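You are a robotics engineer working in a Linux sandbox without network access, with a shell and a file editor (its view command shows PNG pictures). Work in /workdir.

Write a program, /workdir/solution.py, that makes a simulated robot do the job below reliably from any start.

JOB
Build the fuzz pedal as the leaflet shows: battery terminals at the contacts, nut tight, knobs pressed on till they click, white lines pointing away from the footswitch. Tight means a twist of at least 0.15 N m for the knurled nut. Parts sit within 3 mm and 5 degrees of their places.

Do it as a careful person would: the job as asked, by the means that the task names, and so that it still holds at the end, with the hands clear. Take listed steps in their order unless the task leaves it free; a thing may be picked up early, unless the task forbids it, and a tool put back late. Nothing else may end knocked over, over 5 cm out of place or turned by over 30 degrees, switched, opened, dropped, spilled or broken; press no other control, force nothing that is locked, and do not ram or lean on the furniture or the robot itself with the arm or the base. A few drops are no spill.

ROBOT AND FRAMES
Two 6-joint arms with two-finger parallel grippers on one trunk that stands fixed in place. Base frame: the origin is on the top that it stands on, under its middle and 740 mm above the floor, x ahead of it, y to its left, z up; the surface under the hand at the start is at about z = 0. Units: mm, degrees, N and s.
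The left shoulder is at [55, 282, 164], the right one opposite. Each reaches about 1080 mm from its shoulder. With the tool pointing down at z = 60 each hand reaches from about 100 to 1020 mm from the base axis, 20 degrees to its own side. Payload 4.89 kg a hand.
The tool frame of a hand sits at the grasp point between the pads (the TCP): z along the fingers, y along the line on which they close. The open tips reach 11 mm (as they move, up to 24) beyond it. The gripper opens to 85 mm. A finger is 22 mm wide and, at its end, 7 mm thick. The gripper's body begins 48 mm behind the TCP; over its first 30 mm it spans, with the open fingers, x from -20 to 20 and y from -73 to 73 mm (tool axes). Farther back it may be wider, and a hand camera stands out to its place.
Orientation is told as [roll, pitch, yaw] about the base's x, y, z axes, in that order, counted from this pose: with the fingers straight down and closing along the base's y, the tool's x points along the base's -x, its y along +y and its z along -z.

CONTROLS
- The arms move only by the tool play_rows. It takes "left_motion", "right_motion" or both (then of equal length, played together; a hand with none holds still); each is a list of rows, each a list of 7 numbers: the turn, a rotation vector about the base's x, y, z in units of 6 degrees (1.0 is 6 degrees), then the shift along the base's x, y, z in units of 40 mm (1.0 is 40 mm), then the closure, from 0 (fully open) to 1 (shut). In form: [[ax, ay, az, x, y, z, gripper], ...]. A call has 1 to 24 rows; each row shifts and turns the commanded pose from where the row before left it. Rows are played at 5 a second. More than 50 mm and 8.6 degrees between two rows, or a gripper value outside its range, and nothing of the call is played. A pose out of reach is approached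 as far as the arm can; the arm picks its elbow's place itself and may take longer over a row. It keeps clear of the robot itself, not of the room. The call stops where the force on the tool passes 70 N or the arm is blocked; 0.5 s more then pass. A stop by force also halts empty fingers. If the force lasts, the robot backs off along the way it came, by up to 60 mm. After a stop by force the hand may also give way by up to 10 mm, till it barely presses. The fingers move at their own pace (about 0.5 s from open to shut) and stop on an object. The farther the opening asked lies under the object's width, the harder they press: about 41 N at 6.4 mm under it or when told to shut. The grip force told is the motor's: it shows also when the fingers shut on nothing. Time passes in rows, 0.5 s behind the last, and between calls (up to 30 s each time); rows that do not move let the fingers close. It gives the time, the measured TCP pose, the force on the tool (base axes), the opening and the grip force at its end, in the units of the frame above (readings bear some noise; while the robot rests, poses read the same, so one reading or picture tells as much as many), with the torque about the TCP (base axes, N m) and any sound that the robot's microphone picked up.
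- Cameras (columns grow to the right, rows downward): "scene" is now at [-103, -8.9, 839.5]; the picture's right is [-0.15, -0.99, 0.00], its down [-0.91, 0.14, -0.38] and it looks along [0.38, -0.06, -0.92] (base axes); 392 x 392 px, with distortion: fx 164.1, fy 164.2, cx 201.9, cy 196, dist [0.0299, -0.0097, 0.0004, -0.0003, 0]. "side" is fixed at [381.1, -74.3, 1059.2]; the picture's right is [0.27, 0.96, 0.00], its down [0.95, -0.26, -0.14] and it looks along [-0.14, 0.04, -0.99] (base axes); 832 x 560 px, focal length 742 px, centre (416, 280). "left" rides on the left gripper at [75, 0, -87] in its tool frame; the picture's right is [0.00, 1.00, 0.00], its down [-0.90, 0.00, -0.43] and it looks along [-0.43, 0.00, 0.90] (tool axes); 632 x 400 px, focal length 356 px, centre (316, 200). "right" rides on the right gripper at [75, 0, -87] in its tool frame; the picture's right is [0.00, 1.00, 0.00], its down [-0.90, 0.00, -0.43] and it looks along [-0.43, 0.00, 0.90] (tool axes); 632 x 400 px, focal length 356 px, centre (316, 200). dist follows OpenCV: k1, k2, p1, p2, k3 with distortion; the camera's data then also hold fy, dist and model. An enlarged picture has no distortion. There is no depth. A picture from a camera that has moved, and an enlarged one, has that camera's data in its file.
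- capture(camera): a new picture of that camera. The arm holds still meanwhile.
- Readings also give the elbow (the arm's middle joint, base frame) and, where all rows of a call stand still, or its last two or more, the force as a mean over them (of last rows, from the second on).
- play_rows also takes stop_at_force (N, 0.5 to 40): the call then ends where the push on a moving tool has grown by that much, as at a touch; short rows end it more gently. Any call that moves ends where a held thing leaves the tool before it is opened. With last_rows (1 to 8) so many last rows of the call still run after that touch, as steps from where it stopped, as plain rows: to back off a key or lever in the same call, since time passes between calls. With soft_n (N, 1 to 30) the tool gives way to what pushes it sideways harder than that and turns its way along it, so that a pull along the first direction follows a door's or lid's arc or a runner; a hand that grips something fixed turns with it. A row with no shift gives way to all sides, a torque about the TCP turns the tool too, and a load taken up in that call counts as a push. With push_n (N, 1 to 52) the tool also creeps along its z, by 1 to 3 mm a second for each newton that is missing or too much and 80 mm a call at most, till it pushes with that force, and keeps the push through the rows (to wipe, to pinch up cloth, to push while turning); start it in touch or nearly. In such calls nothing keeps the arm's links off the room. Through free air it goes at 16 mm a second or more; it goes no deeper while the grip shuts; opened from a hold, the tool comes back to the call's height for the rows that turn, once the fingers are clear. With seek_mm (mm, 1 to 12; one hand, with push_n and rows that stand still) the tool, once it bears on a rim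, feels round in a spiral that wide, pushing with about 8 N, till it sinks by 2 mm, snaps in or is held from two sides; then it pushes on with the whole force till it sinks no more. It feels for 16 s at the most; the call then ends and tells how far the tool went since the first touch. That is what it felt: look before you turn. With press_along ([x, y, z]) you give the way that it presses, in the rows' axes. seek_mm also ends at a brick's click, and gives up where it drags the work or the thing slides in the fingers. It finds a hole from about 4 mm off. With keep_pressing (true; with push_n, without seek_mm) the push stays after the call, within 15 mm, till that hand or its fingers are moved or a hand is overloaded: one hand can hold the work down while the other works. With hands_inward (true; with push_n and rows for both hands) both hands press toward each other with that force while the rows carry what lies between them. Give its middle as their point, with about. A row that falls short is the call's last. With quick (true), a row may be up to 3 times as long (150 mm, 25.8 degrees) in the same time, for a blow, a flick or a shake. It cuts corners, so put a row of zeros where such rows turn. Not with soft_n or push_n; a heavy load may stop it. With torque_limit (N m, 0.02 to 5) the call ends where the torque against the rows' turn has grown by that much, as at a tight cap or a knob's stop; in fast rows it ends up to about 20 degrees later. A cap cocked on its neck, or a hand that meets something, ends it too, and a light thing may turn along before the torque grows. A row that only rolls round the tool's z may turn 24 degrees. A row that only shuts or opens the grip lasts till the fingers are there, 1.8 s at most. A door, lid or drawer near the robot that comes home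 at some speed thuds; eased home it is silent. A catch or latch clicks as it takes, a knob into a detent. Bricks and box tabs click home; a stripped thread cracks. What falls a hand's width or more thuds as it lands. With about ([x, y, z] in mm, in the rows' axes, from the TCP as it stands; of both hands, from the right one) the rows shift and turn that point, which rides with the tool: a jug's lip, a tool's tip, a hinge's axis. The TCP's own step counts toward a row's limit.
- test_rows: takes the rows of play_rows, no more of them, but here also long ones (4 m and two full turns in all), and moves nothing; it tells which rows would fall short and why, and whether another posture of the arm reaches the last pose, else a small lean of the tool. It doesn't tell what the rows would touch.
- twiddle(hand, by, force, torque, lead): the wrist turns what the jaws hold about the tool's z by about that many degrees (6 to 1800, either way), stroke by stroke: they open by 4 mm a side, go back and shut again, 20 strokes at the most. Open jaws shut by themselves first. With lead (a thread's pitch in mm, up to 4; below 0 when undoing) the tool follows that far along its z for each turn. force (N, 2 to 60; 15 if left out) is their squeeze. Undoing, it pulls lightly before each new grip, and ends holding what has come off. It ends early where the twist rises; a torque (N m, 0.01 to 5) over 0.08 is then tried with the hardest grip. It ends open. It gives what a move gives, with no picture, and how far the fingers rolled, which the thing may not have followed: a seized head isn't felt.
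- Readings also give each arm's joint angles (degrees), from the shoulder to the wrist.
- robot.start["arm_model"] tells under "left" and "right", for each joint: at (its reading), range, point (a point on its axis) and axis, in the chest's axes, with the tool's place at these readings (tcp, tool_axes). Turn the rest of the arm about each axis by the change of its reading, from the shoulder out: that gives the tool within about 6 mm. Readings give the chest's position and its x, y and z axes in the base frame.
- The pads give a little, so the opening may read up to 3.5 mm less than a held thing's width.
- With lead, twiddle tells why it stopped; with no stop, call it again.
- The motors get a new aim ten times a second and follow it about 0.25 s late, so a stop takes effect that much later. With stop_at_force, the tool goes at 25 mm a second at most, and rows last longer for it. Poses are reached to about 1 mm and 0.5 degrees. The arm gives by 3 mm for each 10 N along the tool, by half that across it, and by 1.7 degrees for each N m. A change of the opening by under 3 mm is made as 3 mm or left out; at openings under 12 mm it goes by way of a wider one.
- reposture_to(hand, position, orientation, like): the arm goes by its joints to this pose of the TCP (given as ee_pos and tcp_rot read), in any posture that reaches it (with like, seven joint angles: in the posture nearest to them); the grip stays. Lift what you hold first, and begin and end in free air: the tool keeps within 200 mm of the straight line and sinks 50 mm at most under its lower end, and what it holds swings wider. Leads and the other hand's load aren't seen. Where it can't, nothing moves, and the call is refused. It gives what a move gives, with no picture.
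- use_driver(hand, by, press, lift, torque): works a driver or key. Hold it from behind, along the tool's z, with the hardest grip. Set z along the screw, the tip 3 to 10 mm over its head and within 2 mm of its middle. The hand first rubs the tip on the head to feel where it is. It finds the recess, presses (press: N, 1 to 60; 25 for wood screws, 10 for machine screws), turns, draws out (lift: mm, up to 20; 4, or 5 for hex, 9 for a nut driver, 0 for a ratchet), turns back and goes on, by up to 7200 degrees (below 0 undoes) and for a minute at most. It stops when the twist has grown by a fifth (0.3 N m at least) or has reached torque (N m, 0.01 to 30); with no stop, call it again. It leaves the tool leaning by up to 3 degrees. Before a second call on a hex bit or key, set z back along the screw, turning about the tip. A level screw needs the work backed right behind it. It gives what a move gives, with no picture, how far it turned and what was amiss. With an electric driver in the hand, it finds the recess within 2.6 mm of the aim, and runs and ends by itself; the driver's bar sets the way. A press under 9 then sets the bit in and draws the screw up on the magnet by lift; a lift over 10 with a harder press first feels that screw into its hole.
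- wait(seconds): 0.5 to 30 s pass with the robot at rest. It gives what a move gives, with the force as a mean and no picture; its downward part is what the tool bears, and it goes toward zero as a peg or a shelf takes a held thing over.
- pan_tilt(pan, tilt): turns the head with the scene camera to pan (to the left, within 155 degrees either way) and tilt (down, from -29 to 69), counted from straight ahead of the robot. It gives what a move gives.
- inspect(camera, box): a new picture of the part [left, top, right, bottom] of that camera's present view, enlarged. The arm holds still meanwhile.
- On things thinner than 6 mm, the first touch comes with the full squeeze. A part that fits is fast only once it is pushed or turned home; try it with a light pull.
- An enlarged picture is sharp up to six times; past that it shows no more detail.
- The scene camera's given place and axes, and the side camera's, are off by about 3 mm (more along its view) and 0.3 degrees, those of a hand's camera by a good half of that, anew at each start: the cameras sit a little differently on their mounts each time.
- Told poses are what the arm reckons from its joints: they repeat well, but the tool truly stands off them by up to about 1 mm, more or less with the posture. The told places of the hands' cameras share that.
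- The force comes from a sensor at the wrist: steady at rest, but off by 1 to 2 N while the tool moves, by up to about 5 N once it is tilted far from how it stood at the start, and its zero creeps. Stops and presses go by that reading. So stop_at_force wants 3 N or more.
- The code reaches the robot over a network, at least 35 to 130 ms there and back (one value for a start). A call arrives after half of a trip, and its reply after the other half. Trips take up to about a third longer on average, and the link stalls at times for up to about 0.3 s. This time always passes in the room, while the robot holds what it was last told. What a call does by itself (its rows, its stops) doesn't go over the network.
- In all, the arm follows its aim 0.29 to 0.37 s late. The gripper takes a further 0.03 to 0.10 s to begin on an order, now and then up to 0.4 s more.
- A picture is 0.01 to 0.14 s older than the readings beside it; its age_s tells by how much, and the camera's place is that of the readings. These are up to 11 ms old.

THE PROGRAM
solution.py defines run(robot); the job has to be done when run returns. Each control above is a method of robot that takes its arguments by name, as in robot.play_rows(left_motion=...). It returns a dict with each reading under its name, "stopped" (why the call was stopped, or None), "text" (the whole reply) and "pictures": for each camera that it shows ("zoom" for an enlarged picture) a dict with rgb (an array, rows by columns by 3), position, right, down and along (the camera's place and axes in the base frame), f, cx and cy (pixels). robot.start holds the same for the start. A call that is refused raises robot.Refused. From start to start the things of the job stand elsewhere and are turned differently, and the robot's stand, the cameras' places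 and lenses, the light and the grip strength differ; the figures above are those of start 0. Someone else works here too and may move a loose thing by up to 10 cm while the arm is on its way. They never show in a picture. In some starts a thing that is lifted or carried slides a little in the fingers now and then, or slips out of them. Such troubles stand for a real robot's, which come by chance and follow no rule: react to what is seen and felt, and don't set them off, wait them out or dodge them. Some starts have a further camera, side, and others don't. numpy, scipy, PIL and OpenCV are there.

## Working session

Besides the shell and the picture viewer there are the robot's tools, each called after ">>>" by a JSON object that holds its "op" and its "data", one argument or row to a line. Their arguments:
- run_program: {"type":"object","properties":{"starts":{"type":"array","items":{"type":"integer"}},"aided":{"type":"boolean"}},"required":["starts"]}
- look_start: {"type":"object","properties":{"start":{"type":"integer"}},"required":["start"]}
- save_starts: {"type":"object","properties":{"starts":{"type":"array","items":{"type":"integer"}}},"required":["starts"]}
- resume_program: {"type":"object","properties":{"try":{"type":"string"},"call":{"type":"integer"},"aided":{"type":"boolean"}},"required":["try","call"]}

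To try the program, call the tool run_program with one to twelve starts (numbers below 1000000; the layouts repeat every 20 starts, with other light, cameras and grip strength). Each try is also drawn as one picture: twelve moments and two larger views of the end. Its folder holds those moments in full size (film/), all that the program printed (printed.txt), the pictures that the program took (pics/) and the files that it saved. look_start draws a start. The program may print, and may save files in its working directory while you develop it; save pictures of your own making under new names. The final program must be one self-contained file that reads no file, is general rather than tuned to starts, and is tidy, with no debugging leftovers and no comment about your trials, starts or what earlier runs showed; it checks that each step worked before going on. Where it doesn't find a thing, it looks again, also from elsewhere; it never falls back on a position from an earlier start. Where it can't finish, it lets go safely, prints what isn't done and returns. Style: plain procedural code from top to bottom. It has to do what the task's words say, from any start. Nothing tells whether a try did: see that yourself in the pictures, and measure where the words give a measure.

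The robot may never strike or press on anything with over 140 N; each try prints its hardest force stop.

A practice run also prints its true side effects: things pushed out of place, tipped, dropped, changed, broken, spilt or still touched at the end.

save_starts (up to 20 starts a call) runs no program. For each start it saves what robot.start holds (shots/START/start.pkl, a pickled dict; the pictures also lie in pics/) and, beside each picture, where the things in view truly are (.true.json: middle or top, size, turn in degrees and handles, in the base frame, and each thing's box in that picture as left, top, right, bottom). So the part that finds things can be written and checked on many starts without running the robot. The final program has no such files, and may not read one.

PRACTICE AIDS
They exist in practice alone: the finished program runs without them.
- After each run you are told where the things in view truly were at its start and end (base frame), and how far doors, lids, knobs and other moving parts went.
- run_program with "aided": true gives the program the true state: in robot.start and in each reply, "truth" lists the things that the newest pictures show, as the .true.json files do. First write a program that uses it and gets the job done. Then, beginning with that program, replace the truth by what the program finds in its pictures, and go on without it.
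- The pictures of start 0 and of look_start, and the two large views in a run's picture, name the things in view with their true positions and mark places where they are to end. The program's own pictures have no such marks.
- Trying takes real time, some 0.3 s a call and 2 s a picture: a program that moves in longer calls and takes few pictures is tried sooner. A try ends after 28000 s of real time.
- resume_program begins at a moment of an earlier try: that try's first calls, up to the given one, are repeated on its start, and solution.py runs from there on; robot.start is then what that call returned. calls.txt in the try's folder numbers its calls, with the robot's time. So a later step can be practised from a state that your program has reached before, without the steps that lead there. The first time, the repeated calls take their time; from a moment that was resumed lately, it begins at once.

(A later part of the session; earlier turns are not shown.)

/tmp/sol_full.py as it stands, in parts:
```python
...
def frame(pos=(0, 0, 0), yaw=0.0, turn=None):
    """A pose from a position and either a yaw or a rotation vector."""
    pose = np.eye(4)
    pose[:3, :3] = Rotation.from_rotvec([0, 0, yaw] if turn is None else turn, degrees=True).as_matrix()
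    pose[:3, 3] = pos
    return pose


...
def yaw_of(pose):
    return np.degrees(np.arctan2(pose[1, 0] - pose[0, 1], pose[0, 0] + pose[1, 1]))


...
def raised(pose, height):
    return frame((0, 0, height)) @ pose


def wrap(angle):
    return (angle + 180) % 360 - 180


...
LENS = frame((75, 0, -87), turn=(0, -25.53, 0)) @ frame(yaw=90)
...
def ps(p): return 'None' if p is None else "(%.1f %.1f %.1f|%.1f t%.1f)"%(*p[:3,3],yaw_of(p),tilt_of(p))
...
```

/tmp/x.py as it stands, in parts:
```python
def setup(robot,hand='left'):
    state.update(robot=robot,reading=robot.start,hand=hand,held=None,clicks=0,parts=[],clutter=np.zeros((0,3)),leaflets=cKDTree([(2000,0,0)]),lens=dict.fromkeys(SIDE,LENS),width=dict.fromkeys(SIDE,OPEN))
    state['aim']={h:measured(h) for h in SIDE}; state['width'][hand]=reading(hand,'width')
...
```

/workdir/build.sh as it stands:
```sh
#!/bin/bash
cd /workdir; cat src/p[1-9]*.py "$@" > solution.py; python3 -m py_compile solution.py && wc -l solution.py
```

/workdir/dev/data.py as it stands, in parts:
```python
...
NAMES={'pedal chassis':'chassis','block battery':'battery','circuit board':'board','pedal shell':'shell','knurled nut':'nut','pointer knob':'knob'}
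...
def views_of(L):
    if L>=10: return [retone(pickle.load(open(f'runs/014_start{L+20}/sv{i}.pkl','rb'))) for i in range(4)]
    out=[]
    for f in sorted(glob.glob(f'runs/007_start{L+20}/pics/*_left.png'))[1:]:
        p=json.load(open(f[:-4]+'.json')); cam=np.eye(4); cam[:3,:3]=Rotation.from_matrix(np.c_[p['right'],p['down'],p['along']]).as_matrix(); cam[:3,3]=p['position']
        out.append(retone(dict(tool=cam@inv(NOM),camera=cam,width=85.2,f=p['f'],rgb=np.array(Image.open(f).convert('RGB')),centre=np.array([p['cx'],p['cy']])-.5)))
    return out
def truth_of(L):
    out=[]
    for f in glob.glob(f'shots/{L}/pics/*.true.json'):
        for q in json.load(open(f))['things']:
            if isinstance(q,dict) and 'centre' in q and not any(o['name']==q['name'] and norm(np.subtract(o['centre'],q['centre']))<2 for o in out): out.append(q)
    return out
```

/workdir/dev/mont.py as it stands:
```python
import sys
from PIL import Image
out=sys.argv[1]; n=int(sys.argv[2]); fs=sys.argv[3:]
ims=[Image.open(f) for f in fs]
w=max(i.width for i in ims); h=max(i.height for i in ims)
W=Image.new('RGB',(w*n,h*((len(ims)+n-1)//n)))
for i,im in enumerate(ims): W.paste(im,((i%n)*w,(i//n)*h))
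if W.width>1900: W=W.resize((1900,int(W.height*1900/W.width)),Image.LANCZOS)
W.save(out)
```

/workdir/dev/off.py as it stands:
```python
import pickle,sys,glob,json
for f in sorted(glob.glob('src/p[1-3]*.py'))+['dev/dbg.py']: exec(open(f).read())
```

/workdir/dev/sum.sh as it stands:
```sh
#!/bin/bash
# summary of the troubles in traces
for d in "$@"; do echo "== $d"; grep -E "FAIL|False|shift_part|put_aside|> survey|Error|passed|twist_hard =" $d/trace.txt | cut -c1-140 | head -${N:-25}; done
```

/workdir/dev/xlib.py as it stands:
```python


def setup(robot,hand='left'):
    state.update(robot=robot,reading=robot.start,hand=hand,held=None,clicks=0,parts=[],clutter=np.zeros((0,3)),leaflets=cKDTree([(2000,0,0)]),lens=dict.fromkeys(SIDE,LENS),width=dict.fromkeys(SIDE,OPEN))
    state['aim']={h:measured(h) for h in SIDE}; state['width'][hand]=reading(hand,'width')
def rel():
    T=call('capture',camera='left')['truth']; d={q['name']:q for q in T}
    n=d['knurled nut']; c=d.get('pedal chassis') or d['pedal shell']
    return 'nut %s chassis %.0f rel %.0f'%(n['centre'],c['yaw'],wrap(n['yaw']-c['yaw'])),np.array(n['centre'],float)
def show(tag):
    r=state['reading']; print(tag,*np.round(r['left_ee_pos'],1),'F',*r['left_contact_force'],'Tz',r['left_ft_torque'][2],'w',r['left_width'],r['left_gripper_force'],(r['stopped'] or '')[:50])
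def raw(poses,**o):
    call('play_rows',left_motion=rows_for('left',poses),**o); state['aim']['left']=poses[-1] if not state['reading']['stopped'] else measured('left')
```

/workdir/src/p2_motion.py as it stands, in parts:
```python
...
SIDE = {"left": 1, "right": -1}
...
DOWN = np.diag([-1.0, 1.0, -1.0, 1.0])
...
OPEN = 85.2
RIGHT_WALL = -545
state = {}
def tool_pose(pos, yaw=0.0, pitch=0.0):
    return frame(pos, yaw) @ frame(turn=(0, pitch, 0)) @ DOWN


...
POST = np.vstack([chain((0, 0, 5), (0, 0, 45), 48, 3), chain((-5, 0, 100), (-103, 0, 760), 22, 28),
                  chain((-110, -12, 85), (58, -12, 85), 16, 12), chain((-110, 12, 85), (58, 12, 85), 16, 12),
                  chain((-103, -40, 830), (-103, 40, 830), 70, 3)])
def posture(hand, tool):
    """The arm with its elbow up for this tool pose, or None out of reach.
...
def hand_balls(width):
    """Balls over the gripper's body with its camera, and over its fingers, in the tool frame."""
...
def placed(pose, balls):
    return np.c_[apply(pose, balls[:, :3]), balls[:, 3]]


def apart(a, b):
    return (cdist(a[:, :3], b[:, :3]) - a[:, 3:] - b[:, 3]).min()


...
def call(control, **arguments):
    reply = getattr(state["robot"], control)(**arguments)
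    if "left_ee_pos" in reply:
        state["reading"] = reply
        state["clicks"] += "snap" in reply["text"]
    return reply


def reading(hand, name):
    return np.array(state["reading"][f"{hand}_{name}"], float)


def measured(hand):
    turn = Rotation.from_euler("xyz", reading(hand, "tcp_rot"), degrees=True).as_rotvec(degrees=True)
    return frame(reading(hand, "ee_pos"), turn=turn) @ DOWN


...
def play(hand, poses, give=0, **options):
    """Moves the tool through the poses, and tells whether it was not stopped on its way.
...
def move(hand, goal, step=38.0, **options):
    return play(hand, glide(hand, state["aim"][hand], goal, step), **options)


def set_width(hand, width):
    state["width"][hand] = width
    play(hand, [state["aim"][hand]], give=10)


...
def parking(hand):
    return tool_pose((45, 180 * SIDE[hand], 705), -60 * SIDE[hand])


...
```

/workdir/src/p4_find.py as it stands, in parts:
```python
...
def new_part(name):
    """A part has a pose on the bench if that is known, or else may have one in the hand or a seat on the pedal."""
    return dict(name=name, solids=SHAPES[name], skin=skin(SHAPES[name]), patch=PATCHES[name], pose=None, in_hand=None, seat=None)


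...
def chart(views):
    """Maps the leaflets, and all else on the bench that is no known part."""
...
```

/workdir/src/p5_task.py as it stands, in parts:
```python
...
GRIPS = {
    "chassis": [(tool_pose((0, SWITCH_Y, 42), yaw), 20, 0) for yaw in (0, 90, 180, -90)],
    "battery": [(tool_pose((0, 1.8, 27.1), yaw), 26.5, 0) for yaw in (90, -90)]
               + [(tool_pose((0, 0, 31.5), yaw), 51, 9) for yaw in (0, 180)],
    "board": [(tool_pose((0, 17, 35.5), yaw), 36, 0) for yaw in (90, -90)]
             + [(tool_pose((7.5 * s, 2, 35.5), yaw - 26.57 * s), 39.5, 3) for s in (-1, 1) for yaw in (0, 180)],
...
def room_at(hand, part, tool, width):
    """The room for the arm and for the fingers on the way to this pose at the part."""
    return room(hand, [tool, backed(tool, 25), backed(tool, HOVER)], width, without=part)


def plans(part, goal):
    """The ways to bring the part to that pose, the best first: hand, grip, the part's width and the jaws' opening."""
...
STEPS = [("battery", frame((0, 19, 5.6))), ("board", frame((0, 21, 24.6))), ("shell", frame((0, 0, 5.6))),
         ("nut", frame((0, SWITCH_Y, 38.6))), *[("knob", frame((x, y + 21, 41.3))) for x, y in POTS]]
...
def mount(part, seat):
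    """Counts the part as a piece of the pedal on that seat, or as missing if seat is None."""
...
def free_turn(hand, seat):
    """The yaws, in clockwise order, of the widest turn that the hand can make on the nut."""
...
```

```bash
cd /workdir && grep -n "left the" runs/02[3-8]*/trace.txt | cut -c1-220; n=$(grep -n "left the" runs/028_start46/trace.txt | head -1 | cut -d: -f1); sed -n "$((n-8)),$((n+30))p" runs/028_start46/trace.txt | cut -c1-170; tail -5 runs/028_start46/printed.txt
```

```text
runs/023_start0/trace.txt:138:264   . l 1 (269.2 -74.1 77.7|177.6 t0.2) F [-0.2, -0.4, -0.5] Tz 0.01 w 17.9 0.0 STOP stopped in row 1 (left hand): the held thing left the tool;  
runs/023_start0/trace.txt:157:340   . l 1 (271.5 -76.7 71.6|67.1 t0.0) F [0.4, -0.6, -0.2] Tz 0.0 w 17.9 0.1 STOP stopped in row 1 (left hand): the held thing left the tool;  
runs/023_start0/trace.txt:159:344   . l 1 (271.8 -76.9 71.8|67.5 t0.2) F [0.1, -0.4, 0.0] Tz 0.02 w 16.8 0.0 STOP stopped in row 1 (left hand): the held thing left the tool;  
runs/024_start40/trace.txt:117:251   . l 1 (274.3 -77.8 72.0|-82.4 t0.1) F [-0.4, -0.4, 1.2] Tz -0.01 w 17.5 0.6 STOP stopped in row 1 (left hand): the held thing left the tool;  
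runs/024_start40/trace.txt:120:259   . l 1 (273.5 -77.8 71.9|-82.3 t0.2) F [-0.5, -0.6, 1.4] Tz -0.02 w 18.2 0.3 STOP stopped in row 1 (left hand): the held thing left the tool;  
runs/024_start40/trace.txt:122:263   . l 1 (273.9 -78.5 71.8|-82.4 t0.1) F [-0.7, -0.7, 0.9] Tz -0.02 w 17.9 0.1 STOP stopped in row 1 (left hand): the held thing left the tool;  
runs/024_start41/trace.txt:98:182   . l 1 (196.4 -31.4 77.2|173.3 t0.3) F [0.4, -0.1, 1.0] Tz 0.0 w 18.3 0.0 STOP stopped in row 1 (left hand): the held thing left the tool;  
runs/024_start41/trace.txt:109:226   . l 1 (195.8 -33.3 72.8|173.6 t0.3) F [0.1, 0.2, 1.4] Tz 0.01 w 17.7 0.1 STOP stopped in row 1 (left hand): the held thing left the tool;  
runs/024_start41/trace.txt:114:242   . l 1 (197.1 -32.3 72.0|-86.3 t0.2) F [-0.4, -0.2, 0.6] Tz -0.02 w 17.7 0.2 STOP stopped in row 1 (left hand): the held thing left the tool;  
runs/024_start41/trace.txt:117:250   . l 1 (196.9 -31.4 72.0|-86.5 t0.1) F [-0.3, 0.5, -0.3] Tz -0.01 w 18.9 0.1 STOP stopped in row 1 (left hand): the held thing left the tool;  
runs/024_start41/trace.txt:122:265   . l 1 (197.7 -32.4 72.0|-86.3 t0.4) F [-0.5, -0.7, 0.8] Tz -0.01 w 17.7 0.1 STOP stopped in row 1 (left hand): the held thing left the tool;  
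runs/024_start41/trace.txt:124:269   . l 1 (197.4 -31.7 72.6|-86.5 t0.1) F [-0.8, -0.7, 0.2] Tz 0.0 w 18.0 0.1 STOP stopped in row 1 (left hand): the held thing left the tool;  
runs/024_start41/trace.txt:126:273   . l 1 (197.2 -31.0 71.8|-86.5 t0.1) F [0.1, -0.3, 0.7] Tz -0.02 w 17.7 0.1 STOP stopped in row 1 (left hand): the held thing left the tool;  
runs/024_start41/trace.txt:128:277   . l 1 (196.9 -31.4 72.5|-86.5 t0.3) F [-0.3, 0.1, 0.0] Tz 0.02 w 17.7 0.1 STOP stopped in row 1 (left hand): the held thing left the tool;  
runs/028_start43/trace.txt:138:293    . r 3 (379.5 -75.1 74.7|26.8 t0.0) F [0.0, -0.8, -0.4] Tz -0.01 w 13.7 0.2 STOP stopped in row 3 (right hand): the held thing left the tool; 
runs/028_start43/trace.txt:144:298    . r 3 (379.7 -75.6 74.6|27.4 t0.3) F [0.3, -1.0, -0.5] Tz 0.0 w 14.1 0.0 STOP stopped in row 3 (right hand): the held thing left the tool; 
runs/028_start44/trace.txt:129:243   . l 1 (211.6 -111.1 75.1|170.0 t0.3) F [0.1, 0.9, 0.7] Tz 0.0 w 17.9 0.0 STOP stopped in row 1 (left hand): the held thing left the tool;  
runs/028_start44/trace.txt:148:305    . l 3 (213.1 -112.1 74.5|-93.4 t0.3) F [-0.2, 1.1, 0.1] Tz 0.0 w 14.0 0.0 STOP stopped in row 3 (left hand): the held thing left the tool;  
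runs/028_start44/trace.txt:154:310    . l 3 (213.4 -111.1 74.4|-93.5 t0.2) F [-0.4, 1.5, -0.7] Tz -0.01 w 14.4 0.0 STOP stopped in row 3 (left hand): the held thing left the tool;  
runs/028_start44/trace.txt:159:314    . l 24 (213.3 -111.2 71.6|-93.4 t0.6) F [0.8, 0.5, 1.9] Tz 0.02 w 16.0 0.0 STOP stopped in row 24 (left hand): the held thing left the tool; 
runs/028_start44/trace.txt:160:315    . l 1 (212.7 -111.1 71.6|-93.3 t0.6) F [-0.2, 0.8, -0.8] Tz -0.01 w 13.3 0.1 STOP stopped in row 1 (left hand): the held thing left the tool;  
runs/028_start44/trace.txt:169:331    . l 3 (214.0 -111.4 74.4|-94.0 t0.3) F [-0.1, 0.5, 0.3] Tz -0.02 w 14.0 0.1 STOP stopped in row 3 (left hand): the held thing left the tool;  
runs/028_start44/trace.txt:175:336    . l 3 (213.9 -111.0 74.7|-93.3 t0.1) F [0.1, 0.8, -1.1] Tz 0.0 w 14.4 0.0 STOP stopped in row 3 (left hand): the held thing left the tool;  
runs/028_start44/trace.txt:181:341    . l 3 (212.9 -111.4 74.6|-93.4 t0.2) F [0.1, 0.6, -0.5] Tz -0.02 w 14.0 0.0 STOP stopped in row 3 (left hand): the held thing left the tool;  
runs/028_start45/trace.txt:115:239   . r 1 (220.0 -1.1 74.8|-78.2 t0.1) F [0.6, -0.6, -0.6] Tz -0.01 w 18.0 0.1 STOP stopped in row 1 (right hand): the held thing left the tool; 
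runs/028_start45/trace.txt:117:244   . r 1 (219.9 -0.9 73.9|-78.1 t0.3) F [0.3, -0.4, -0.1] Tz 0.0 w 17.5 0.1 STOP stopped in row 1 (right hand): the held thing left the tool; 
runs/028_start45/trace.txt:122:259   . r 1 (220.5 -1.6 72.8|-78.3 t0.2) F [0.0, -0.4, 0.1] Tz 0.0 w 18.0 0.1 STOP stopped in row 1 (right hand): the held thing left the tool; 
runs/028_start45/trace.txt:131:281    . r 3 (220.4 0.4 75.1|48.2 t0.2) F [0.2, -0.8, -0.2] Tz -0.02 w 14.0 0.1 STOP stopped in row 3 (right hand): the held thing left the tool; 
runs/028_start45/trace.txt:137:286    . r 3 (219.7 -0.1 75.0|48.4 t0.0) F [0.1, -0.9, -0.4] Tz 0.0 w 13.2 0.1 STOP stopped in row 3 (right hand): the held thing left the tool; 
runs/028_start46/trace.txt:250:484   . l 9 (286.9 14.0 118.5|-53.9 t0.7) F [-0.3, -0.2, 0.9] Tz 0.0 w 0.0 20.8 STOP stopped in row 6 (left hand): the held thing left the tool;  
runs/028_start47/trace.txt:133:251   . l 1 (356.7 -135.1 76.6|-179.3 t0.1) F [-0.4, 0.3, -0.4] Tz 0.0 w 18.9 0.0 STOP stopped in row 1 (left hand): the held thing left the tool;  
runs/028_start47/trace.txt:135:256   . l 1 (356.6 -135.1 75.8|-179.5 t0.0) F [-0.3, -0.6, 2.5] Tz 0.0 w 18.5 0.1 STOP stopped in row 1 (left hand): the held thing left the tool;  
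runs/028_start47/trace.txt:141:276   . l 1 (356.8 -136.3 74.4|-179.6 t0.2) F [1.3, 0.2, 0.1] Tz -0.01 w 17.6 0.1 STOP stopped in row 1 (left hand): the held thing left the tool;  
runs/028_start47/trace.txt:143:281   . l 1 (356.9 -136.0 73.7|-179.4 t0.3) F [-0.2, 0.2, 0.2] Tz -0.01 w 18.5 0.1 STOP stopped in row 1 (left hand): the held thing left the tool;  
runs/028_start47/trace.txt:156:318    . l 3 (357.1 -136.9 75.1|-82.9 t0.3) F [-0.2, 0.7, -0.8] Tz -0.01 w 14.1 0.1 STOP stopped in row 3 (left hand): the held thing left the tool;  
runs/028_start47/trace.txt:162:323    . l 3 (357.1 -136.0 75.1|-82.9 t0.2) F [-0.5, 0.3, -0.9] Tz 0.0 w 14.5 0.0 STOP stopped in row 3 (left hand): the held thing left the tool;  
runs/028_start47/trace.txt:168:328    . l 3 (357.5 -136.3 75.1|-82.8 t0.1) F [-0.5, 0.5, -1.3] Tz -0.01 w 14.1 0.1 STOP stopped in row 3 (left hand): the held thing left the tool;  
runs/028_start47/trace.txt:177:344    . l 3 (357.0 -135.9 73.9|-83.2 t0.4) F [-0.7, 0.0, -0.6] Tz 0.0 w 14.5 0.0 STOP stopped in row 3 (left hand): the held thing left the tool;  
runs/028_start47/trace.txt:183:349    . l 3 (357.0 -136.3 75.4|-83.0 t0.3) F [-0.5, 0.4, -0.6] Tz 0.01 w 14.1 0.1 STOP stopped in row 3 (left hand): the held thing left the tool;  
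runs/028_start47/trace.txt:189:354    . l 3 (357.2 -136.9 74.9|-82.8 t0.1) F [-0.2, 0.1, -0.9] Tz 0.0 w 14.1 0.2 STOP stopped in row 3 (left hand): the held thing left the tool;  
469    . l 12 stop=4 (210.9 88.8 26.5|-53.9 t0.4) F [0.5, 0.0, 2.2] Tz 0.01 w 23.2 40.0 STOP stopped in row 11 (left hand): the force on the tool changed 
471  > pick_up left nut (0.0 0.0 25.6|60.0 t0.0) 23.5 43.5 t=439
475   exam nut share 0.84 score 0.93 (210.6 89.4 0.0|-113.9 t0.0) n140  moved 0.6 0.0  v144 err [-0.4  0.4 -0.5] -13.9 tt0
477   . l 4 stop=6 (210.6 89.4 55.5|-53.9 t0.3) F [-0.2, -0.7, 1.8] Tz 0.02 w 43.2 0.1  
478   . l 10 stop=6 (210.9 89.0 25.5|-53.9 t0.4) F [-0.8, -0.6, 0.8] Tz 0.01 w 43.2 0.1  
479   exam nut share 0.84 score 0.93 (210.1 90.0 -0.0|-113.9 t0.0) n140  moved 0.8 0.0  v145 err [-0.9  1.  -0.5] -13.9 tt0
481   exam nut share 0.87 score 0.92 (210.2 90.0 -0.0|-113.9 t0.0) n114  moved 0.1 0.0  v146 err [-0.8  1.  -0.5] -14.9 tt0
482  > put_on left (0.0 -38.0 38.6|0.0 t0.0) t=450
484   . l 9 (286.9 14.0 118.5|-53.9 t0.7) F [-0.3, -0.2, 0.9] Tz 0.0 w 0.0 20.8 STOP stopped in row 6 (left hand): the held thing left the tool;  
484   < travel left (377.9 -76.5 135.0|-53.8 t0.4) = False
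487   exam chassis share 0.54 score 0.79 (363.1 -56.8 -0.1|-113.8 t0.0) n375  moved 0.5 0.1  v147 err [ 0.1  0.2 -0.1] 0.2 tt0
487   < check_hold left = False
487  < put_on = False
487  > put_aside left t=453
488  > survey left t=455
491   whole v148
492   lie nut 0.16 (386.6 73.7 0.0|0.0 t0.0) v149 err [133.6  25.7  -7.5] 66.0 tt90
493   lie knob 0.83 (360.7 -185.7 -0.0|74.2 t0.0) v150 err [0.7 0.3 0.2] -0.8 tt0
494   lie knob 0.89 (363.9 -311.8 -0.0|92.9 t0.0) v151 err [0.9 1.2 0.2] 0.9 tt0
495   lie knob 0.88 (441.2 -208.3 -0.0|-165.9 t0.0) v152 err [0.2 0.7 0.2] 0.1 tt0
498   whole v153
499   lie nut 0.13 (383.5 75.3 0.0|-0.0 t0.0) v154 err [130.5  27.3  -7.5] 66.0 tt90
500   lie nut 0.22 (251.1 52.1 -0.0|0.0 t0.0) v155 err [-1.9  4.1 -7.5] 66.0 tt90
503   whole v156
506   whole v157
507   lie nut 0.23 (260.5 48.5 -0.0|-0.0 t0.0) v158 err [ 7.5  0.5 -7.5] 66.0 tt90
510   whole v159
513   whole v160
514   lie nut 0.23 (260.0 50.8 0.0|-0.0 t0.0) v161 err [ 7.   2.8 -7.5] 66.0 tt90
514  > survey left t=467
517   whole v162
520   whole v163
521   lie knob 0.26 (28.4 -68.2 -0.0|-87.2 t0.0) v164 err [-331.6  117.8    0.2] -162.2 tt0
522   lie knob 0.15 (-8.5 -66.9 -0.0|-51.3 t0.0) v165 err [-368.5  119.1    0.2] -126.3 tt0
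525   whole v166
526   lie nut 0.24 (260.4 49.7 -0.0|-0.0 t0.0) v167 err [ 7.4  1.7 -7.5] 66.0 tt90
527   lie knob 0.92 (362.9 -309.6 -0.0|94.8 t0.0) v168 err [-0.1  3.4  0.2] 2.8 tt0
528   lie knob 0.89 (359.8 -183.9 -0.0|76.4 t0.0) v169 err [-0.2  2.1  0.2] 1.4 tt0
529   lie knob 0.93 (440.1 -206.9 -0.0|-166.6 t0.0) v170 err [-0.9  2.1  0.2] -0.6 tt0
Not done: nut, knob, knob, knob.
None
calls 570 clock 499 cpu 42 real 571
```

```bash
cd /workdir && N=14 dev/sum.sh runs/028_start4[3457] runs/024_start41; grep -h "held moved" runs/02[3-8]*/trace.txt | awk '{for(i=1;i<=NF;i++) if($i=="moved" && ($(i+1)>1.0 || $(i+2)>2)) print}' | cut -c1-160 | head -30
```

```text
== runs/028_start43
10 > survey left t=12
82   exam board share 0.38 score 0.24 (438.0 -144.9 95.3|-79.0 t9.1) n448 held moved 3.8 8.7 FAIL v029 err [-1.2 -2.7 -3.3] 9.0 tt4
82   < check_hold left = False
82  < put_on = False
82  > put_aside left t=78
288   < twist_hard = 0.08909999999999998
293   < twist_hard = 0.2504
298   < twist_hard = 0.2816
== runs/028_start44
10 > survey left t=11
47   exam battery share 0.34 score 0.07 (294.4 184.9 -0.0|-38.3 t0.0) n179  moved 9.1 179.2 FAIL v019 err [ -2.8 -87.2  -0.3] 174.7 tt0
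48  < pick_up = False
48  > survey left t=38
305   < twist_hard = 0.1643
310   < twist_hard = 0.19580000000000003
315   < twist_hard = 0.0
331   < twist_hard = 0.05149999999999999
336   < twist_hard = 0.1592
341   < twist_hard = 0.20909999999999998
== runs/028_start45
10 > survey left t=10
77  > survey right t=71
281   < twist_hard = 0.211
286   < twist_hard = 0.265
== runs/028_start47
10 > survey left t=11
161   exam nut share 0.85 score 0.04 (373.4 -143.2 108.4|-78.8 t0.3) n136 held moved 0.1 0.0 FAIL v057 err [ 1.4  0.7 -0.1] -92.8 tt0
161   < check_hold left = False
161  < put_on = False
161  > put_aside left t=169
318   < twist_hard = 0.0776
323   < twist_hard = 0.04550000000000001
328   < twist_hard = 0.2243
344   < twist_hard = 0.025499999999999995
349   < twist_hard = 0.0864
354   < twist_hard = 0.25129999999999997
513  < pick_up = False
515   < in_reach left [3] = False
516   < in_reach left [4] = False
== runs/024_start41
10 > survey left t=11
253   . l 24 push=48 (196.6 -31.7 71.9|-56.5 t0.1) F [-0.1, 0.8, 1.9] Tz -0.01 w 17.1 0.1 STOP stopped in row 8 (left hand): the force on th
55   exam battery share 0.98 score 0.83 (312.0 -70.0 106.8|-11.1 t0.2) n127 held moved 1.2 0.5  v023 err [ 0.2 -0.8  0.6] -0.1 tt0
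116   exam shell share 1.00 score 0.93 (194.6 -45.8 93.5|-11.3 t0.4) n260 held moved 10.1 0.2  v041 err [ 0.7 -1.7  1. ] -0.3 tt0
128   exam shell share 0.99 score 0.94 (352.3 -78.0 88.0|-10.8 t0.3) n316 held moved 5.4 0.1  v045 err [ 0.3 -1.  -0.5] 0.2 tt0
56   exam battery share 0.96 score 0.81 (262.4 -58.5 105.3|-146.3 t0.3) n164 held moved 2.3 0.3  v024 err [ 0.1  0.4 -2. ] -0.3 tt0
116   exam shell share 0.93 score 0.88 (283.7 -16.8 101.8|-146.3 t0.2) n261 held moved 1.9 0.3  v042 err [-0.2  1.2 -1.7] -0.3 tt0
56   exam battery share 0.94 score 0.62 (495.3 104.4 104.7|-160.6 t1.6) n142 held moved 2.9 1.6  v024 err [ 0.6 -1.5 -2.5] -0.6 tt0
116   exam shell share 0.93 score 0.91 (372.6 87.6 101.1|-160.4 t0.2) n252 held moved 1.4 0.2  v042 err [-0.3 -0.4 -2.4] -0.4 tt0
147   exam nut share 0.29 score 0.23 (445.6 91.0 112.6|-159.9 t0.2) n117 held moved 3.0 0.0 FAIL v051 err [0.6 1.  3.1] -7.9 tt0
167   exam nut share 0.33 score 0.20 (444.9 90.3 115.1|-160.3 t0.4) n116 held moved 5.7 0.0 FAIL v056 err [-0.1  1.4  5.6] -8.3 tt0
187   exam nut share 0.32 score 0.21 (444.7 90.6 112.3|-160.3 t0.0) n117 held moved 2.6 0.0 FAIL v061 err [-0.3  1.6  2.8] -8.3 tt0
227   exam nut share 0.31 score 0.20 (444.9 90.0 111.7|-160.3 t0.1) n116 held moved 2.6 0.0 FAIL v071 err [-0.1  1.   3.2] -9.3 tt0
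247   exam nut share 0.33 score 0.18 (444.8 90.8 115.1|-160.3 t0.0) n114 held moved 5.8 0.0 FAIL v076 err [-0.2  0.8  5.6] -13.3 tt1
267   exam nut share 0.28 score 0.18 (445.0 89.7 112.3|-160.3 t0.0) n114 held moved 2.6 0.0 FAIL v081 err [0.  0.7 1.8] -14.3 tt1
307   exam nut share 0.34 score 0.19 (445.7 90.9 114.8|-159.9 t0.3) n114 held moved 5.9 0.0 FAIL v091 err [0.7 0.9 5.3] -14.9 tt0
347   exam nut share 0.30 score 0.18 (444.8 89.6 112.9|-160.4 t0.0) n113 held moved 2.9 0.0 FAIL v101 err [0.8 0.6 2.4] -14.4 tt1
367   exam nut share 0.33 score 0.19 (445.5 91.2 115.1|-160.4 t0.0) n114 held moved 5.8 0.0 FAIL v106 err [0.5 1.2 5.6] -15.4 tt0
82   exam board share 0.38 score 0.24 (438.0 -144.9 95.3|-79.0 t9.1) n448 held moved 3.8 8.7 FAIL v029 err [-1.2 -2.7 -3.3] 9.0 tt4
95   exam battery share 0.93 score 0.75 (178.9 -90.6 105.7|135.4 t0.3) n147 held moved 1.8 0.3  v044 err [ 0.9  1.6 -1.5] 0.4 tt0
155   exam shell share 0.94 score 0.91 (129.2 -81.1 101.4|135.4 t0.3) n263 held moved 1.5 0.3  v062 err [-1.7 -0.2 -1.1] 0.4 tt0
54   exam battery share 0.95 score 0.76 (403.0 -29.7 105.3|-115.6 t1.8) n145 held moved 3.5 1.7  v022 err [ 1.  -1.  -2.9] -0.6 tt0
125   exam shell share 0.93 score 0.90 (351.9 -137.9 101.6|-115.3 t0.2) n250 held moved 2.3 0.5  v044 err [ 0.9  0.1 -2.9] -0.3 tt0
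58   exam battery share 0.97 score 0.68 (408.7 -82.1 104.4|-78.2 t2.7) n145 held moved 4.0 2.6  v026 err [ 1.5  0.1 -2.8] -0.2 tt0
130   exam shell share 0.90 score 0.87 (377.1 -49.1 101.1|-78.7 t0.2) n250 held moved 1.8 0.3  v048 err [ 1.1 -0.1 -1.4] 0.3 tt0
98   exam battery share 0.96 score 0.83 (302.8 -69.0 107.1|56.9 t0.2) n144 held moved 1.4 0.4  v047 err [ 0.8 -1.2 -1.1] -0.1 tt0
```

```bash
cd /workdir && cat > dev/plan.py <<'E'
exec(open('dev/data.py').read())
np.set_printoptions(precision=2,suppress=True,linewidth=170)
def load_layout(L):
    parts=[]
    for q in truth_of(L):
        if q['name'] in NAMES:
            p=new_part(NAMES[q['name']]); p['pose']=frame((*q['centre'][:2],0),q['yaw']); parts.append(p)
            if p['name']=='board' and q['tilt']>5: p['pose']=raised(p['pose'],8)
    state.update(parts=parts,pedal=[p for p in parts if p['name']=='chassis'][0],hand='left',held=None,clutter=np.zeros((0,3)),leaflets=cKDTree([(2000,0,0)]),
                 aim={h:parking(h) for h in SIDE},lens=dict.fromkeys(SIDE,LENS),width=dict.fromkeys(SIDE,OPEN),misses=[])
    chart(views_of(L)); return parts
if __name__=='__main__':
  for L in map(int,sys.argv[1:]):
    parts=load_layout(L); out=[]
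    for name,seat in STEPS:
        c=[p for p in parts if p['name']==name and p['pose'] is not None]
        if not c: out.append(name+':none'); continue
        w=[(p,plans(p,state['pedal']['pose']@seat)) for p in c]; p,pl=max(w,key=lambda a:len(a[1])>0)
        s='%s:%d%s'%(name,len(pl),pl[0][0][0] if pl else '')
        if not pl:
            s+='!(%d,%d,%d) shift %d'%(*p['pose'][:2,3],yaw_of(p['pose']),sum(len(plans(p,frame((300,0,0),y))) for y in range(0,360,90)))
        if name=='nut' and pl: s+=' turn%d'%len(free_turn(pl[0][0],seat))
        out.append(s); mount(p,seat)
    print(L,'ped(%d,%d,%d)'%(*state['pedal']['pose'][:2,3],yaw_of(state['pedal']['pose'])),' '.join(out),flush=True)
E
(python3 dev/plan.py 0 1 2 3 4 5 6 7 8 9 > /tmp/o1 2>&1 & python3 dev/plan.py 10 11 12 13 14 15 16 17 18 19 > /tmp/o2 2>&1; wait; cat /tmp/o1 /tmp/o2)
```

```text
0 ped(277,-37,-10) battery:8l board:9l shell:6l nut:26l turn29 knob:17l knob:20l knob:41l
1 ped(217,-62,-146) battery:6l board:11l shell:9l nut:32l turn29 knob:18l knob:40l knob:21l
2 ped(449,113,-160) battery:8l board:9l shell:12l nut:32l turn29 knob:16l knob:41l knob:40l
3 ped(415,-68,-79) battery:7l board:10l shell:6l nut:15r turn29 knob:41l knob:40l knob:19l
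4 ped(187,-138,135) battery:4l board:5l shell:6l nut:16l turn29 knob:21l knob:20l knob:20l
5 ped(181,0,84) battery:4r board:8l shell:12l nut:31l turn29 knob:20l knob:18l knob:40l
6 ped(362,-55,-116) battery:8l board:11l shell:6l nut:30l turn29 knob:42l knob:41l knob:34l
7 ped(393,-126,-78) battery:7l board:9l shell:9l nut:30l turn29 knob:14l knob:40l knob:40l
8 ped(257,-87,57) battery:7l board:7l shell:0!(6,-125,-119) shift 0 nut:31l turn29 knob:21l knob:20l knob:20l
9 ped(149,-253,-88) battery:4l board:4l shell:6l nut:3l turn24 knob:20l knob:20l knob:21l
10 ped(232,-97,-31) battery:6l board:10l shell:6l nut:15l turn29 knob:42l knob:40l knob:41l
11 ped(197,38,15) battery:3r board:9l shell:12l nut:25l turn29 knob:42l knob:41l knob:40l
12 ped(441,14,58) battery:4r board:9l shell:9l nut:30l turn29 knob:21l knob:40l knob:none
13 ped(228,43,64) battery:5r board:10l shell:6l nut:29l turn29 knob:20l knob:20l knob:21l
14 ped(348,-74,178) battery:7l board:9l shell:5r nut:32l turn29 knob:8l knob:43l knob:36l
15 ped(157,-196,2) battery:0!(225,276,-169) shift 12 board:6l shell:6l nut:14l turn29 knob:20l knob:21l knob:22l
16 ped(132,-28,-25) battery:2r board:9l shell:0!(337,-276,-157) shift 36 nut:16l turn29 knob:40l knob:20l knob:41l
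17 ped(142,-110,-4) battery:1l board:5l shell:3l nut:16l turn29 knob:20l knob:20l knob:21l
18 ped(333,55,72) battery:7l board:10l shell:8l nut:30l turn29 knob:40l knob:44l knob:40l
19 ped(176,137,72) battery:7l board:11l shell:2l nut:29l turn29 knob:21l knob:41l knob:40l
```

```bash
cd /workdir && cat > /tmp/a.py <<'E'
exec(open('dev/plan.py').read().split("if __name__")[0])
parts=load_layout(8)
for q in truth_of(8): print(q['name'],q['centre'],q['yaw'])
sh=[p for p in parts if p['name']=='shell'][0]
for hand in SIDE:
    for grip,w,_ in GRIPS['shell']:
        t=sh['pose']@grip; a=posture(hand,t)
        own=placed(t,np.vstack(hand_balls(w+6)))
        if a is None: print(hand,'unreach'); continue
        ev=np.vstack([a['near'],a['middle'],a['far']])
        print(hand,ps(t@DOWN),np.round(room_at(hand,sh,t,w+6),1),'roll %.0f own-near %.0f far-near %.0f arm-post %.0f hand-post %.0f wall %.0f'%(a['roll'],apart(own,a['near'])-25,apart(a['far'],a['near'])-30,apart(ev,POST)-12,apart(own,POST)-12,(ev[:,1]-ev[:,3]).min()-RIGHT_WALL))
E
python3 /tmp/a.py; python3 dev/mont.py /tmp/m.png 2 runs/028_start48/film/*1*.png 2>/dev/null; ls runs/028_start48/film shots/8/pics
```

```text
pedal chassis [257.0, -87.0, 29.0] 57.0
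block battery [251.0, 149.0, 9.0] -17.0
circuit board [103.0, 93.0, 15.0] -163.0
pedal shell [6.0, -125.0, 16.0] -120.0
knurled nut [326.0, 1.0, 5.0] 97.0
pointer knob [194.0, -185.0, 8.0] 64.0
pointer knob [109.0, -108.0, 8.0] 174.0
pointer knob [252.0, -198.0, 8.0] 23.0
pedal leaflet [514.0, -32.0, 133.0] -94.0
board rest [203.0, 45.0, 8.0] -90.0
left (6.00 -125.00 31.00 | -30.0 t0.0) [-57.2  50. ] roll 51 own-near 352 far-near 213 arm-post -57 hand-post 17 wall 376
left (6.00 -125.00 31.00 | 150.0 t0.0) [-57.2  50. ] roll -129 own-near 380 far-near 213 arm-post -57 hand-post 17 wall 376
left (-11.32 -115.00 31.00 | -30.0 t0.0) [-72.1  50. ] roll 53 own-near 349 far-near 209 arm-post -72 hand-post 4 wall 386
left (-11.32 -115.00 31.00 | 150.0 t0.0) [-72.1  50. ] roll -127 own-near 373 far-near 209 arm-post -72 hand-post 4 wall 386
left (23.32 -135.00 31.00 | -30.0 t0.0) [-40.  50.] roll 50 own-near 356 far-near 217 arm-post -40 hand-post 31 wall 366
left (23.32 -135.00 31.00 | 150.0 t0.0) [-40.  50.] roll -130 own-near 387 far-near 217 arm-post -40 hand-post 31 wall 366
right (6.00 -125.00 31.00 | -30.0 t0.0) [-92.2  50. ] roll -104 own-near 118 far-near 39 arm-post 50 hand-post 17 wall -8
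right (6.00 -125.00 31.00 | 150.0 t0.0) [-92.2  50. ] roll 76 own-near 118 far-near 39 arm-post 50 hand-post 17 wall -8
right (-11.32 -115.00 31.00 | -30.0 t0.0) [-75.6  50. ] roll -108 own-near 133 far-near 50 arm-post 39 hand-post 4 wall 9
right (-11.32 -115.00 31.00 | 150.0 t0.0) [-75.6  50. ] roll 72 own-near 133 far-near 50 arm-post 39 hand-post 4 wall 9
right (23.32 -135.00 31.00 | -30.0 t0.0) [-106.7   50. ] roll -100 own-near 104 far-near 28 arm-post 64 hand-post 31 wall -24
right (23.32 -135.00 31.00 | 150.0 t0.0) [-106.7   50. ] roll 80 own-near 104 far-near 28 arm-post 64 hand-post 31 wall -24
runs/028_start48/film:
00_0s.png
01_14s.png
02_24s.png
03_41s.png
04_51s.png
05_63s.png
06_74s.png
07_86s.png
08_97s.png
09_116s.png
10_128s.png
11_167s.png

shots/8/pics:
000_left.json
000_left.png
000_left.true.json
000_right.json
000_right.png
000_right.true.json
000_scene.json
000_scene.png
000_scene.true.json
000_side.json
000_side.png
000_side.true.json
```

View /workdir/shots/8/pics/000_side.png

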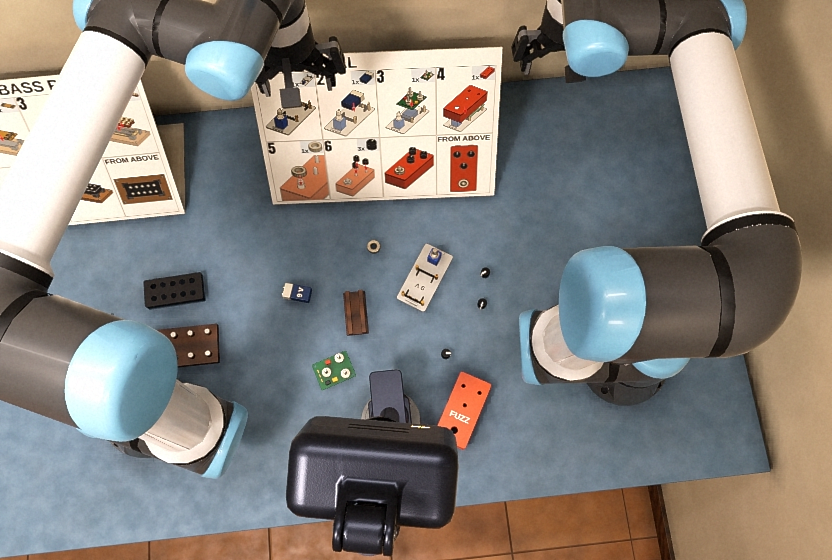

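```bash
cd /workdir && awk '/> tighten/{f=1} /> sits/{f=0} f' runs/028_start47/trace.txt | cut -c1-120 | tail -62; cat runs/028_start47/printed.txt
```

```text
243   . l 4 stop=4 (356.4 -136.0 80.1|100.3 t0.2) F [-0.1, 0.0, -0.2] Tz 0.0 w 18.1 0.1  
245   . l 24 push=23 torq=0.1 (355.5 -136.4 77.2|-179.3 t0.2) F [-6.4, 1.5, 22.9] Tz 0.02 w 18.1 1.3  
250   . l 24 push=23 torq=0.1 (356.7 -135.2 76.4|-179.2 t0.2) F [-5.1, 6.1, 23.2] Tz 0.01 w 17.2 4.1  
251   . l 1 (356.7 -135.1 76.6|-179.3 t0.1) F [-0.4, 0.3, -0.4] Tz 0.0 w 18.9 0.0 STOP stopped in row 1 (left hand): the
255   . l 24 push=23 torq=0.1 (356.6 -135.6 75.8|-179.3 t0.1) F [-4.4, 3.1, 22.9] Tz 0.01 w 15.5 5.6  
256   . l 1 (356.6 -135.1 75.8|-179.5 t0.0) F [-0.3, -0.6, 2.5] Tz 0.0 w 18.5 0.1 STOP stopped in row 1 (left hand): the
263   exam chassis share 0.63 score 0.73 (393.9 -127.8 -0.1|-77.7 t0.0) n473  moved 0.5 0.4  v081 err [-0.1 -0.8 -0.1] 0
266   exam chassis share 0.55 score 0.65 (393.8 -128.2 -0.1|-77.2 t0.0) n405  moved 0.4 0.5  v082 err [-0.1 -1.3 -0.1] 0
268   . l 4 stop=4 (357.1 -137.1 78.5|100.4 t0.1) F [-0.2, 0.6, -0.2] Tz 0.0 w 18.5 0.0  
270   . l 24 push=23 torq=0.1 (356.2 -137.3 74.9|-179.3 t0.3) F [-5.1, 3.3, 22.8] Tz 0.04 w 18.9 2.3  
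275   . l 24 push=23 torq=0.1 (357.7 -136.3 74.1|-179.2 t0.3) F [-2.4, 7.7, 23.0] Tz 0.02 w 16.4 4.6  
276   . l 1 (356.8 -136.3 74.4|-179.6 t0.2) F [1.3, 0.2, 0.1] Tz -0.01 w 17.6 0.1 STOP stopped in row 1 (left hand): the
280   . l 24 push=23 torq=0.1 (357.4 -136.1 73.5|-179.3 t0.4) F [-2.1, 6.4, 22.7] Tz 0.02 w 14.7 3.8  
281   . l 1 (356.9 -136.0 73.7|-179.4 t0.3) F [-0.2, 0.2, 0.2] Tz -0.01 w 18.5 0.1 STOP stopped in row 1 (left hand): th
288   exam chassis share 0.54 score 0.72 (394.3 -128.8 -0.1|-77.3 t0.0) n474  moved 0.7 0.1  v083 err [ 0.3 -0.8 -0.1] -
291   exam chassis share 0.57 score 0.64 (394.5 -129.4 -0.1|-76.8 t0.0) n408  moved 0.6 0.5  v084 err [ 0.5 -1.4 -0.1] 0
293   . l 5 stop=4 (357.5 -138.2 76.0|100.4 t0.1) F [0.0, 0.6, -0.1] Tz 0.0 w 18.5 0.0  
295   . l 24 push=23 torq=0.1 (357.4 -138.4 72.4|-179.4 t0.4) F [-4.4, 4.4, 22.7] Tz 0.02 w 18.5 2.5  
300   . l 24 push=23 torq=0.1 (357.8 -138.1 71.7|-93.8 t0.3) F [0.1, 0.4, -0.8] Tz 0.02 w 21.2 0.0 STOP stopped in row 2
307   exam chassis share 0.75 score 0.84 (395.4 -128.7 -0.1|-77.3 t0.0) n489  moved 1.1 0.5  v085 err [ 0.4  0.3 -0.1] -
310   exam chassis share 0.75 score 0.80 (394.4 -128.2 -0.1|-77.5 t0.0) n222  moved 1.1 0.1  v086 err [-0.6  0.8 -0.1] -
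312   . l 6 stop=4 (357.2 -136.2 75.0|-39.6 t0.3) F [0.1, 0.7, -0.2] Tz 0.01 w 18.5 0.0  
313   > twist_hard left (0.0 -38.0 38.6|0.0 t0.0) -39.5473403188521 [-0.47  0.88  0.  ] t=407
315    . l 8 (357.3 -135.7 72.3|-39.6 t0.4) F [-0.7, 0.8, 26.0] Tz 0.0 w 13.7 0.2  
316    . l 7 (357.3 -135.3 72.2|-39.5 t1.0) F [-0.5, 1.5, 52.2] Tz 0.0 w 14.5 3.1  
317    . l 24 (357.2 -136.7 72.2|-82.8 t1.1) F [-1.6, -3.8, 50.8] Tz 0.25 w 11.1 2.1  
318    . l 3 (357.1 -136.9 75.1|-82.9 t0.3) F [-0.2, 0.7, -0.8] Tz -0.01 w 14.1 0.1 STOP stopped in row 3 (left hand): t
318   < twist_hard = 0.0776
318   > twist_hard left (0.0 -38.0 38.6|0.0 t0.0) -39.5473403188521 [-0.47  0.88  0.  ] t=419
320    . l 8 (357.0 -135.3 72.2|-39.7 t0.4) F [-0.4, -0.1, 26.6] Tz 0.01 w 14.5 1.1  
321    . l 7 (357.3 -134.7 72.3|-39.6 t1.0) F [-0.1, 0.9, 52.1] Tz 0.01 w 12.4 9.1  
322    . l 24 (357.0 -134.7 72.3|-82.9 t0.9) F [-1.3, 0.7, 51.5] Tz 0.19 w 10.7 4.1  
323    . l 3 (357.1 -136.0 75.1|-82.9 t0.2) F [-0.5, 0.3, -0.9] Tz 0.0 w 14.5 0.0 STOP stopped in row 3 (left hand): the
323   < twist_hard = 0.04550000000000001
323   > twist_hard left (0.0 -38.0 38.6|0.0 t0.0) -39.5473403188521 [-0.47  0.88  0.  ] t=433
325    . l 8 (357.1 -135.8 72.1|-39.4 t0.4) F [-1.0, 0.5, 26.9] Tz -0.06 w 14.7 1.5  
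326    . l 6 (357.2 -135.3 72.1|-39.4 t0.9) F [-3.5, 0.6, 53.1] Tz 0.01 w 12.8 9.0  
327    . l 24 (356.8 -135.3 72.1|-82.8 t0.7) F [-2.7, 0.3, 51.9] Tz 0.38 w 11.1 3.7  
328    . l 3 (357.5 -136.3 75.1|-82.8 t0.1) F [-0.5, 0.5, -1.3] Tz -0.01 w 14.1 0.1 STOP stopped in row 3 (left hand): t
328   < twist_hard = 0.2243
333   exam chassis share 0.78 score 0.83 (395.3 -128.9 -0.1|-78.4 t0.0) n485  moved 1.1 0.9  v087 err [ 1.3  0.1 -0.1] -
336   exam chassis share 0.75 score 0.80 (394.4 -128.8 -0.1|-78.8 t0.0) n209  moved 0.9 0.4  v088 err [ 0.4  0.2 -0.1] -
338   . l 6 stop=4 (357.5 -136.4 75.4|-39.7 t0.2) F [-0.9, 0.1, 0.1] Tz 0.01 w 18.1 0.0  
339   > twist_hard left (0.0 -38.0 38.6|0.0 t0.0) -39.5473403188521 [-0.47  0.88  0.  ] t=457
341    . l 8 (357.2 -135.8 72.1|-39.4 t0.5) F [-2.0, -0.1, 26.0] Tz 0.16 w 14.1 0.7  
342    . l 7 (357.2 -135.5 72.1|-39.4 t0.9) F [-3.9, 0.5, 53.6] Tz 0.01 w 13.7 3.4  
343    . l 24 (356.4 -137.4 72.2|-83.3 t1.4) F [-4.3, -6.0, 51.5] Tz 0.19 w 13.7 5.0  
344    . l 3 (357.0 -135.9 73.9|-83.2 t0.4) F [-0.7, 0.0, -0.6] Tz 0.0 w 14.5 0.0 STOP stopped in row 3 (left hand): the
344   < twist_hard = 0.025499999999999995
344   > twist_hard left (0.0 -38.0 38.6|0.0 t0.0) -39.5473403188521 [-0.47  0.88  0.  ] t=470
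346    . l 8 (357.3 -135.5 72.1|-39.6 t0.3) F [-0.6, 1.0, 25.7] Tz 0.02 w 12.0 7.8  
347    . l 7 (357.2 -135.3 72.0|-39.6 t0.9) F [-0.3, -0.4, 51.0] Tz -0.01 w 12.0 7.0  
348    . l 24 (356.4 -136.5 72.1|-82.9 t0.8) F [-4.1, -2.8, 51.2] Tz 0.23 w 12.8 4.5  
349    . l 3 (357.0 -136.3 75.4|-83.0 t0.3) F [-0.5, 0.4, -0.6] Tz 0.01 w 14.1 0.1 STOP stopped in row 3 (left hand): th
349   < twist_hard = 0.0864
349   > twist_hard left (0.0 -38.0 38.6|0.0 t0.0) -39.5473403188521 [-0.47  0.88  0.  ] t=485
351    . l 8 (357.1 -135.7 72.1|-39.5 t0.4) F [-0.7, 1.1, 26.0] Tz -0.13 w 14.5 1.0  
352    . l 7 (357.6 -134.9 72.2|-39.4 t1.0) F [0.1, 0.6, 52.0] Tz 0.02 w 11.5 6.7  
353    . l 24 (356.7 -134.5 72.3|-82.8 t0.7) F [-3.2, 2.8, 52.9] Tz 0.41 w 10.7 4.3  
354    . l 3 (357.2 -136.9 74.9|-82.8 t0.1) F [-0.2, 0.1, -0.9] Tz 0.0 w 14.1 0.2 STOP stopped in row 3 (left hand): the
354   < twist_hard = 0.25129999999999997
357  < tighten = True
Not done: knob.
nut past placed 25
calls 570 clock 671 cpu 47 real 737
```

```bash
cd /workdir && awk '/> tighten/{f=1} /> install knob/{f=0} f' runs/028_start43/trace.txt | cut -c1-150 | tail -12; grep -c . runs/028_start43/calls.txt; sed -n 296,306p runs/028_start43/calls.txt
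```

```text
293    . r 3 (379.5 -75.1 74.7|26.8 t0.0) F [0.0, -0.8, -0.4] Tz -0.01 w 13.7 0.2 STOP stopped in row 3 (right hand): the held thing left the tool; 
293   < twist_hard = 0.2504
293   > twist_hard right (0.0 -38.0 38.6|0.0 t0.0) 70.49390015406127 [-0.68 -0.73  0.  ] t=407
295    . r 8 (379.8 -75.9 71.7|70.4 t0.4) F [-2.4, -1.4, 30.2] Tz -0.03 w 14.1 1.1  
296    . r 6 (379.8 -76.2 71.7|70.5 t0.9) F [-1.8, 3.3, 51.7] Tz 0.0 w 14.5 3.1  
297    . r 24 (378.8 -77.1 71.6|27.5 t0.7) F [-4.6, -0.6, 52.8] Tz 0.44 w 11.5 3.9  
298    . r 3 (379.7 -75.6 74.6|27.4 t0.3) F [0.3, -1.0, -0.5] Tz 0.0 w 14.1 0.0 STOP stopped in row 3 (right hand): the held thing left the tool; 
298   < twist_hard = 0.2816
301  < tighten = True
301  > sits right nut (0.0 -38.0 38.6|0.0 t0.0) 180 t=423
304   exam chassis share 0.87 score 0.81 (417.9 -67.9 0.0|-79.9 t0.0) n480  moved 0.6 1.1  v071 err [-0.1  0.1  0. ] 0.1 tt0
305   exam nut share 0.94 score 0.93 (380.5 -74.6 38.1|-79.9 t0.0) n125  moved 0.5 0.0  v072 err [ 0.5  0.4 -0.4] -70.9 tt0
427
296 413.3 s play_rows
297 418.9 s play_rows
298 420.1 s play_rows
299 421.2 s play_rows
300 422.1 s play_rows
301 423.4 s play_rows
302 423.7 s test_rows
303 425.0 s play_rows
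304 425.0 s inspect
305 425.3 s inspect
306 427.8 s play_rows
```

```bash
cd /workdir && cat > dev/x4.py <<'E'
def run(robot):
    setup(robot,'right'); H='right'
    def truth():
        d={q['name']:q for q in call('capture',camera=H)['truth']}; n=d['knurled nut']; c=d.get('pedal chassis') or d['pedal shell']
        return np.array(n['centre'],float),'nut %.0f pedal %.0f rel %.0f'%(n['yaw'],c['yaw'],wrap(n['yaw']-c['yaw']))
    c,s=truth(); print(s)
    set_width(H,40)
    t=tool_pose((380.3,-75,66.3),70)
    move(H,raised(t,25)); move(H,t,3); set_width(H,0)
    a=raised(state['aim'][H],-5)
    play(H,[raised(a,2.5),a,a],give=20)
    for k in range(0,13):
        play(H,[a@frame(yaw=3*k-d) for d in (1.5,0)] if k else [a],give=20)
        print(3*k,'tool %.1f'%yaw_of(measured(H)@DOWN),'Fz',reading(H,'contact_force')[2],'Tz',reading(H,'ft_torque')[2],truth()[1])
E
cat dev/xlib.py dev/x4.py > /tmp/x.py; ./build.sh /tmp/x.py
```

```text
1333 solution.py
```

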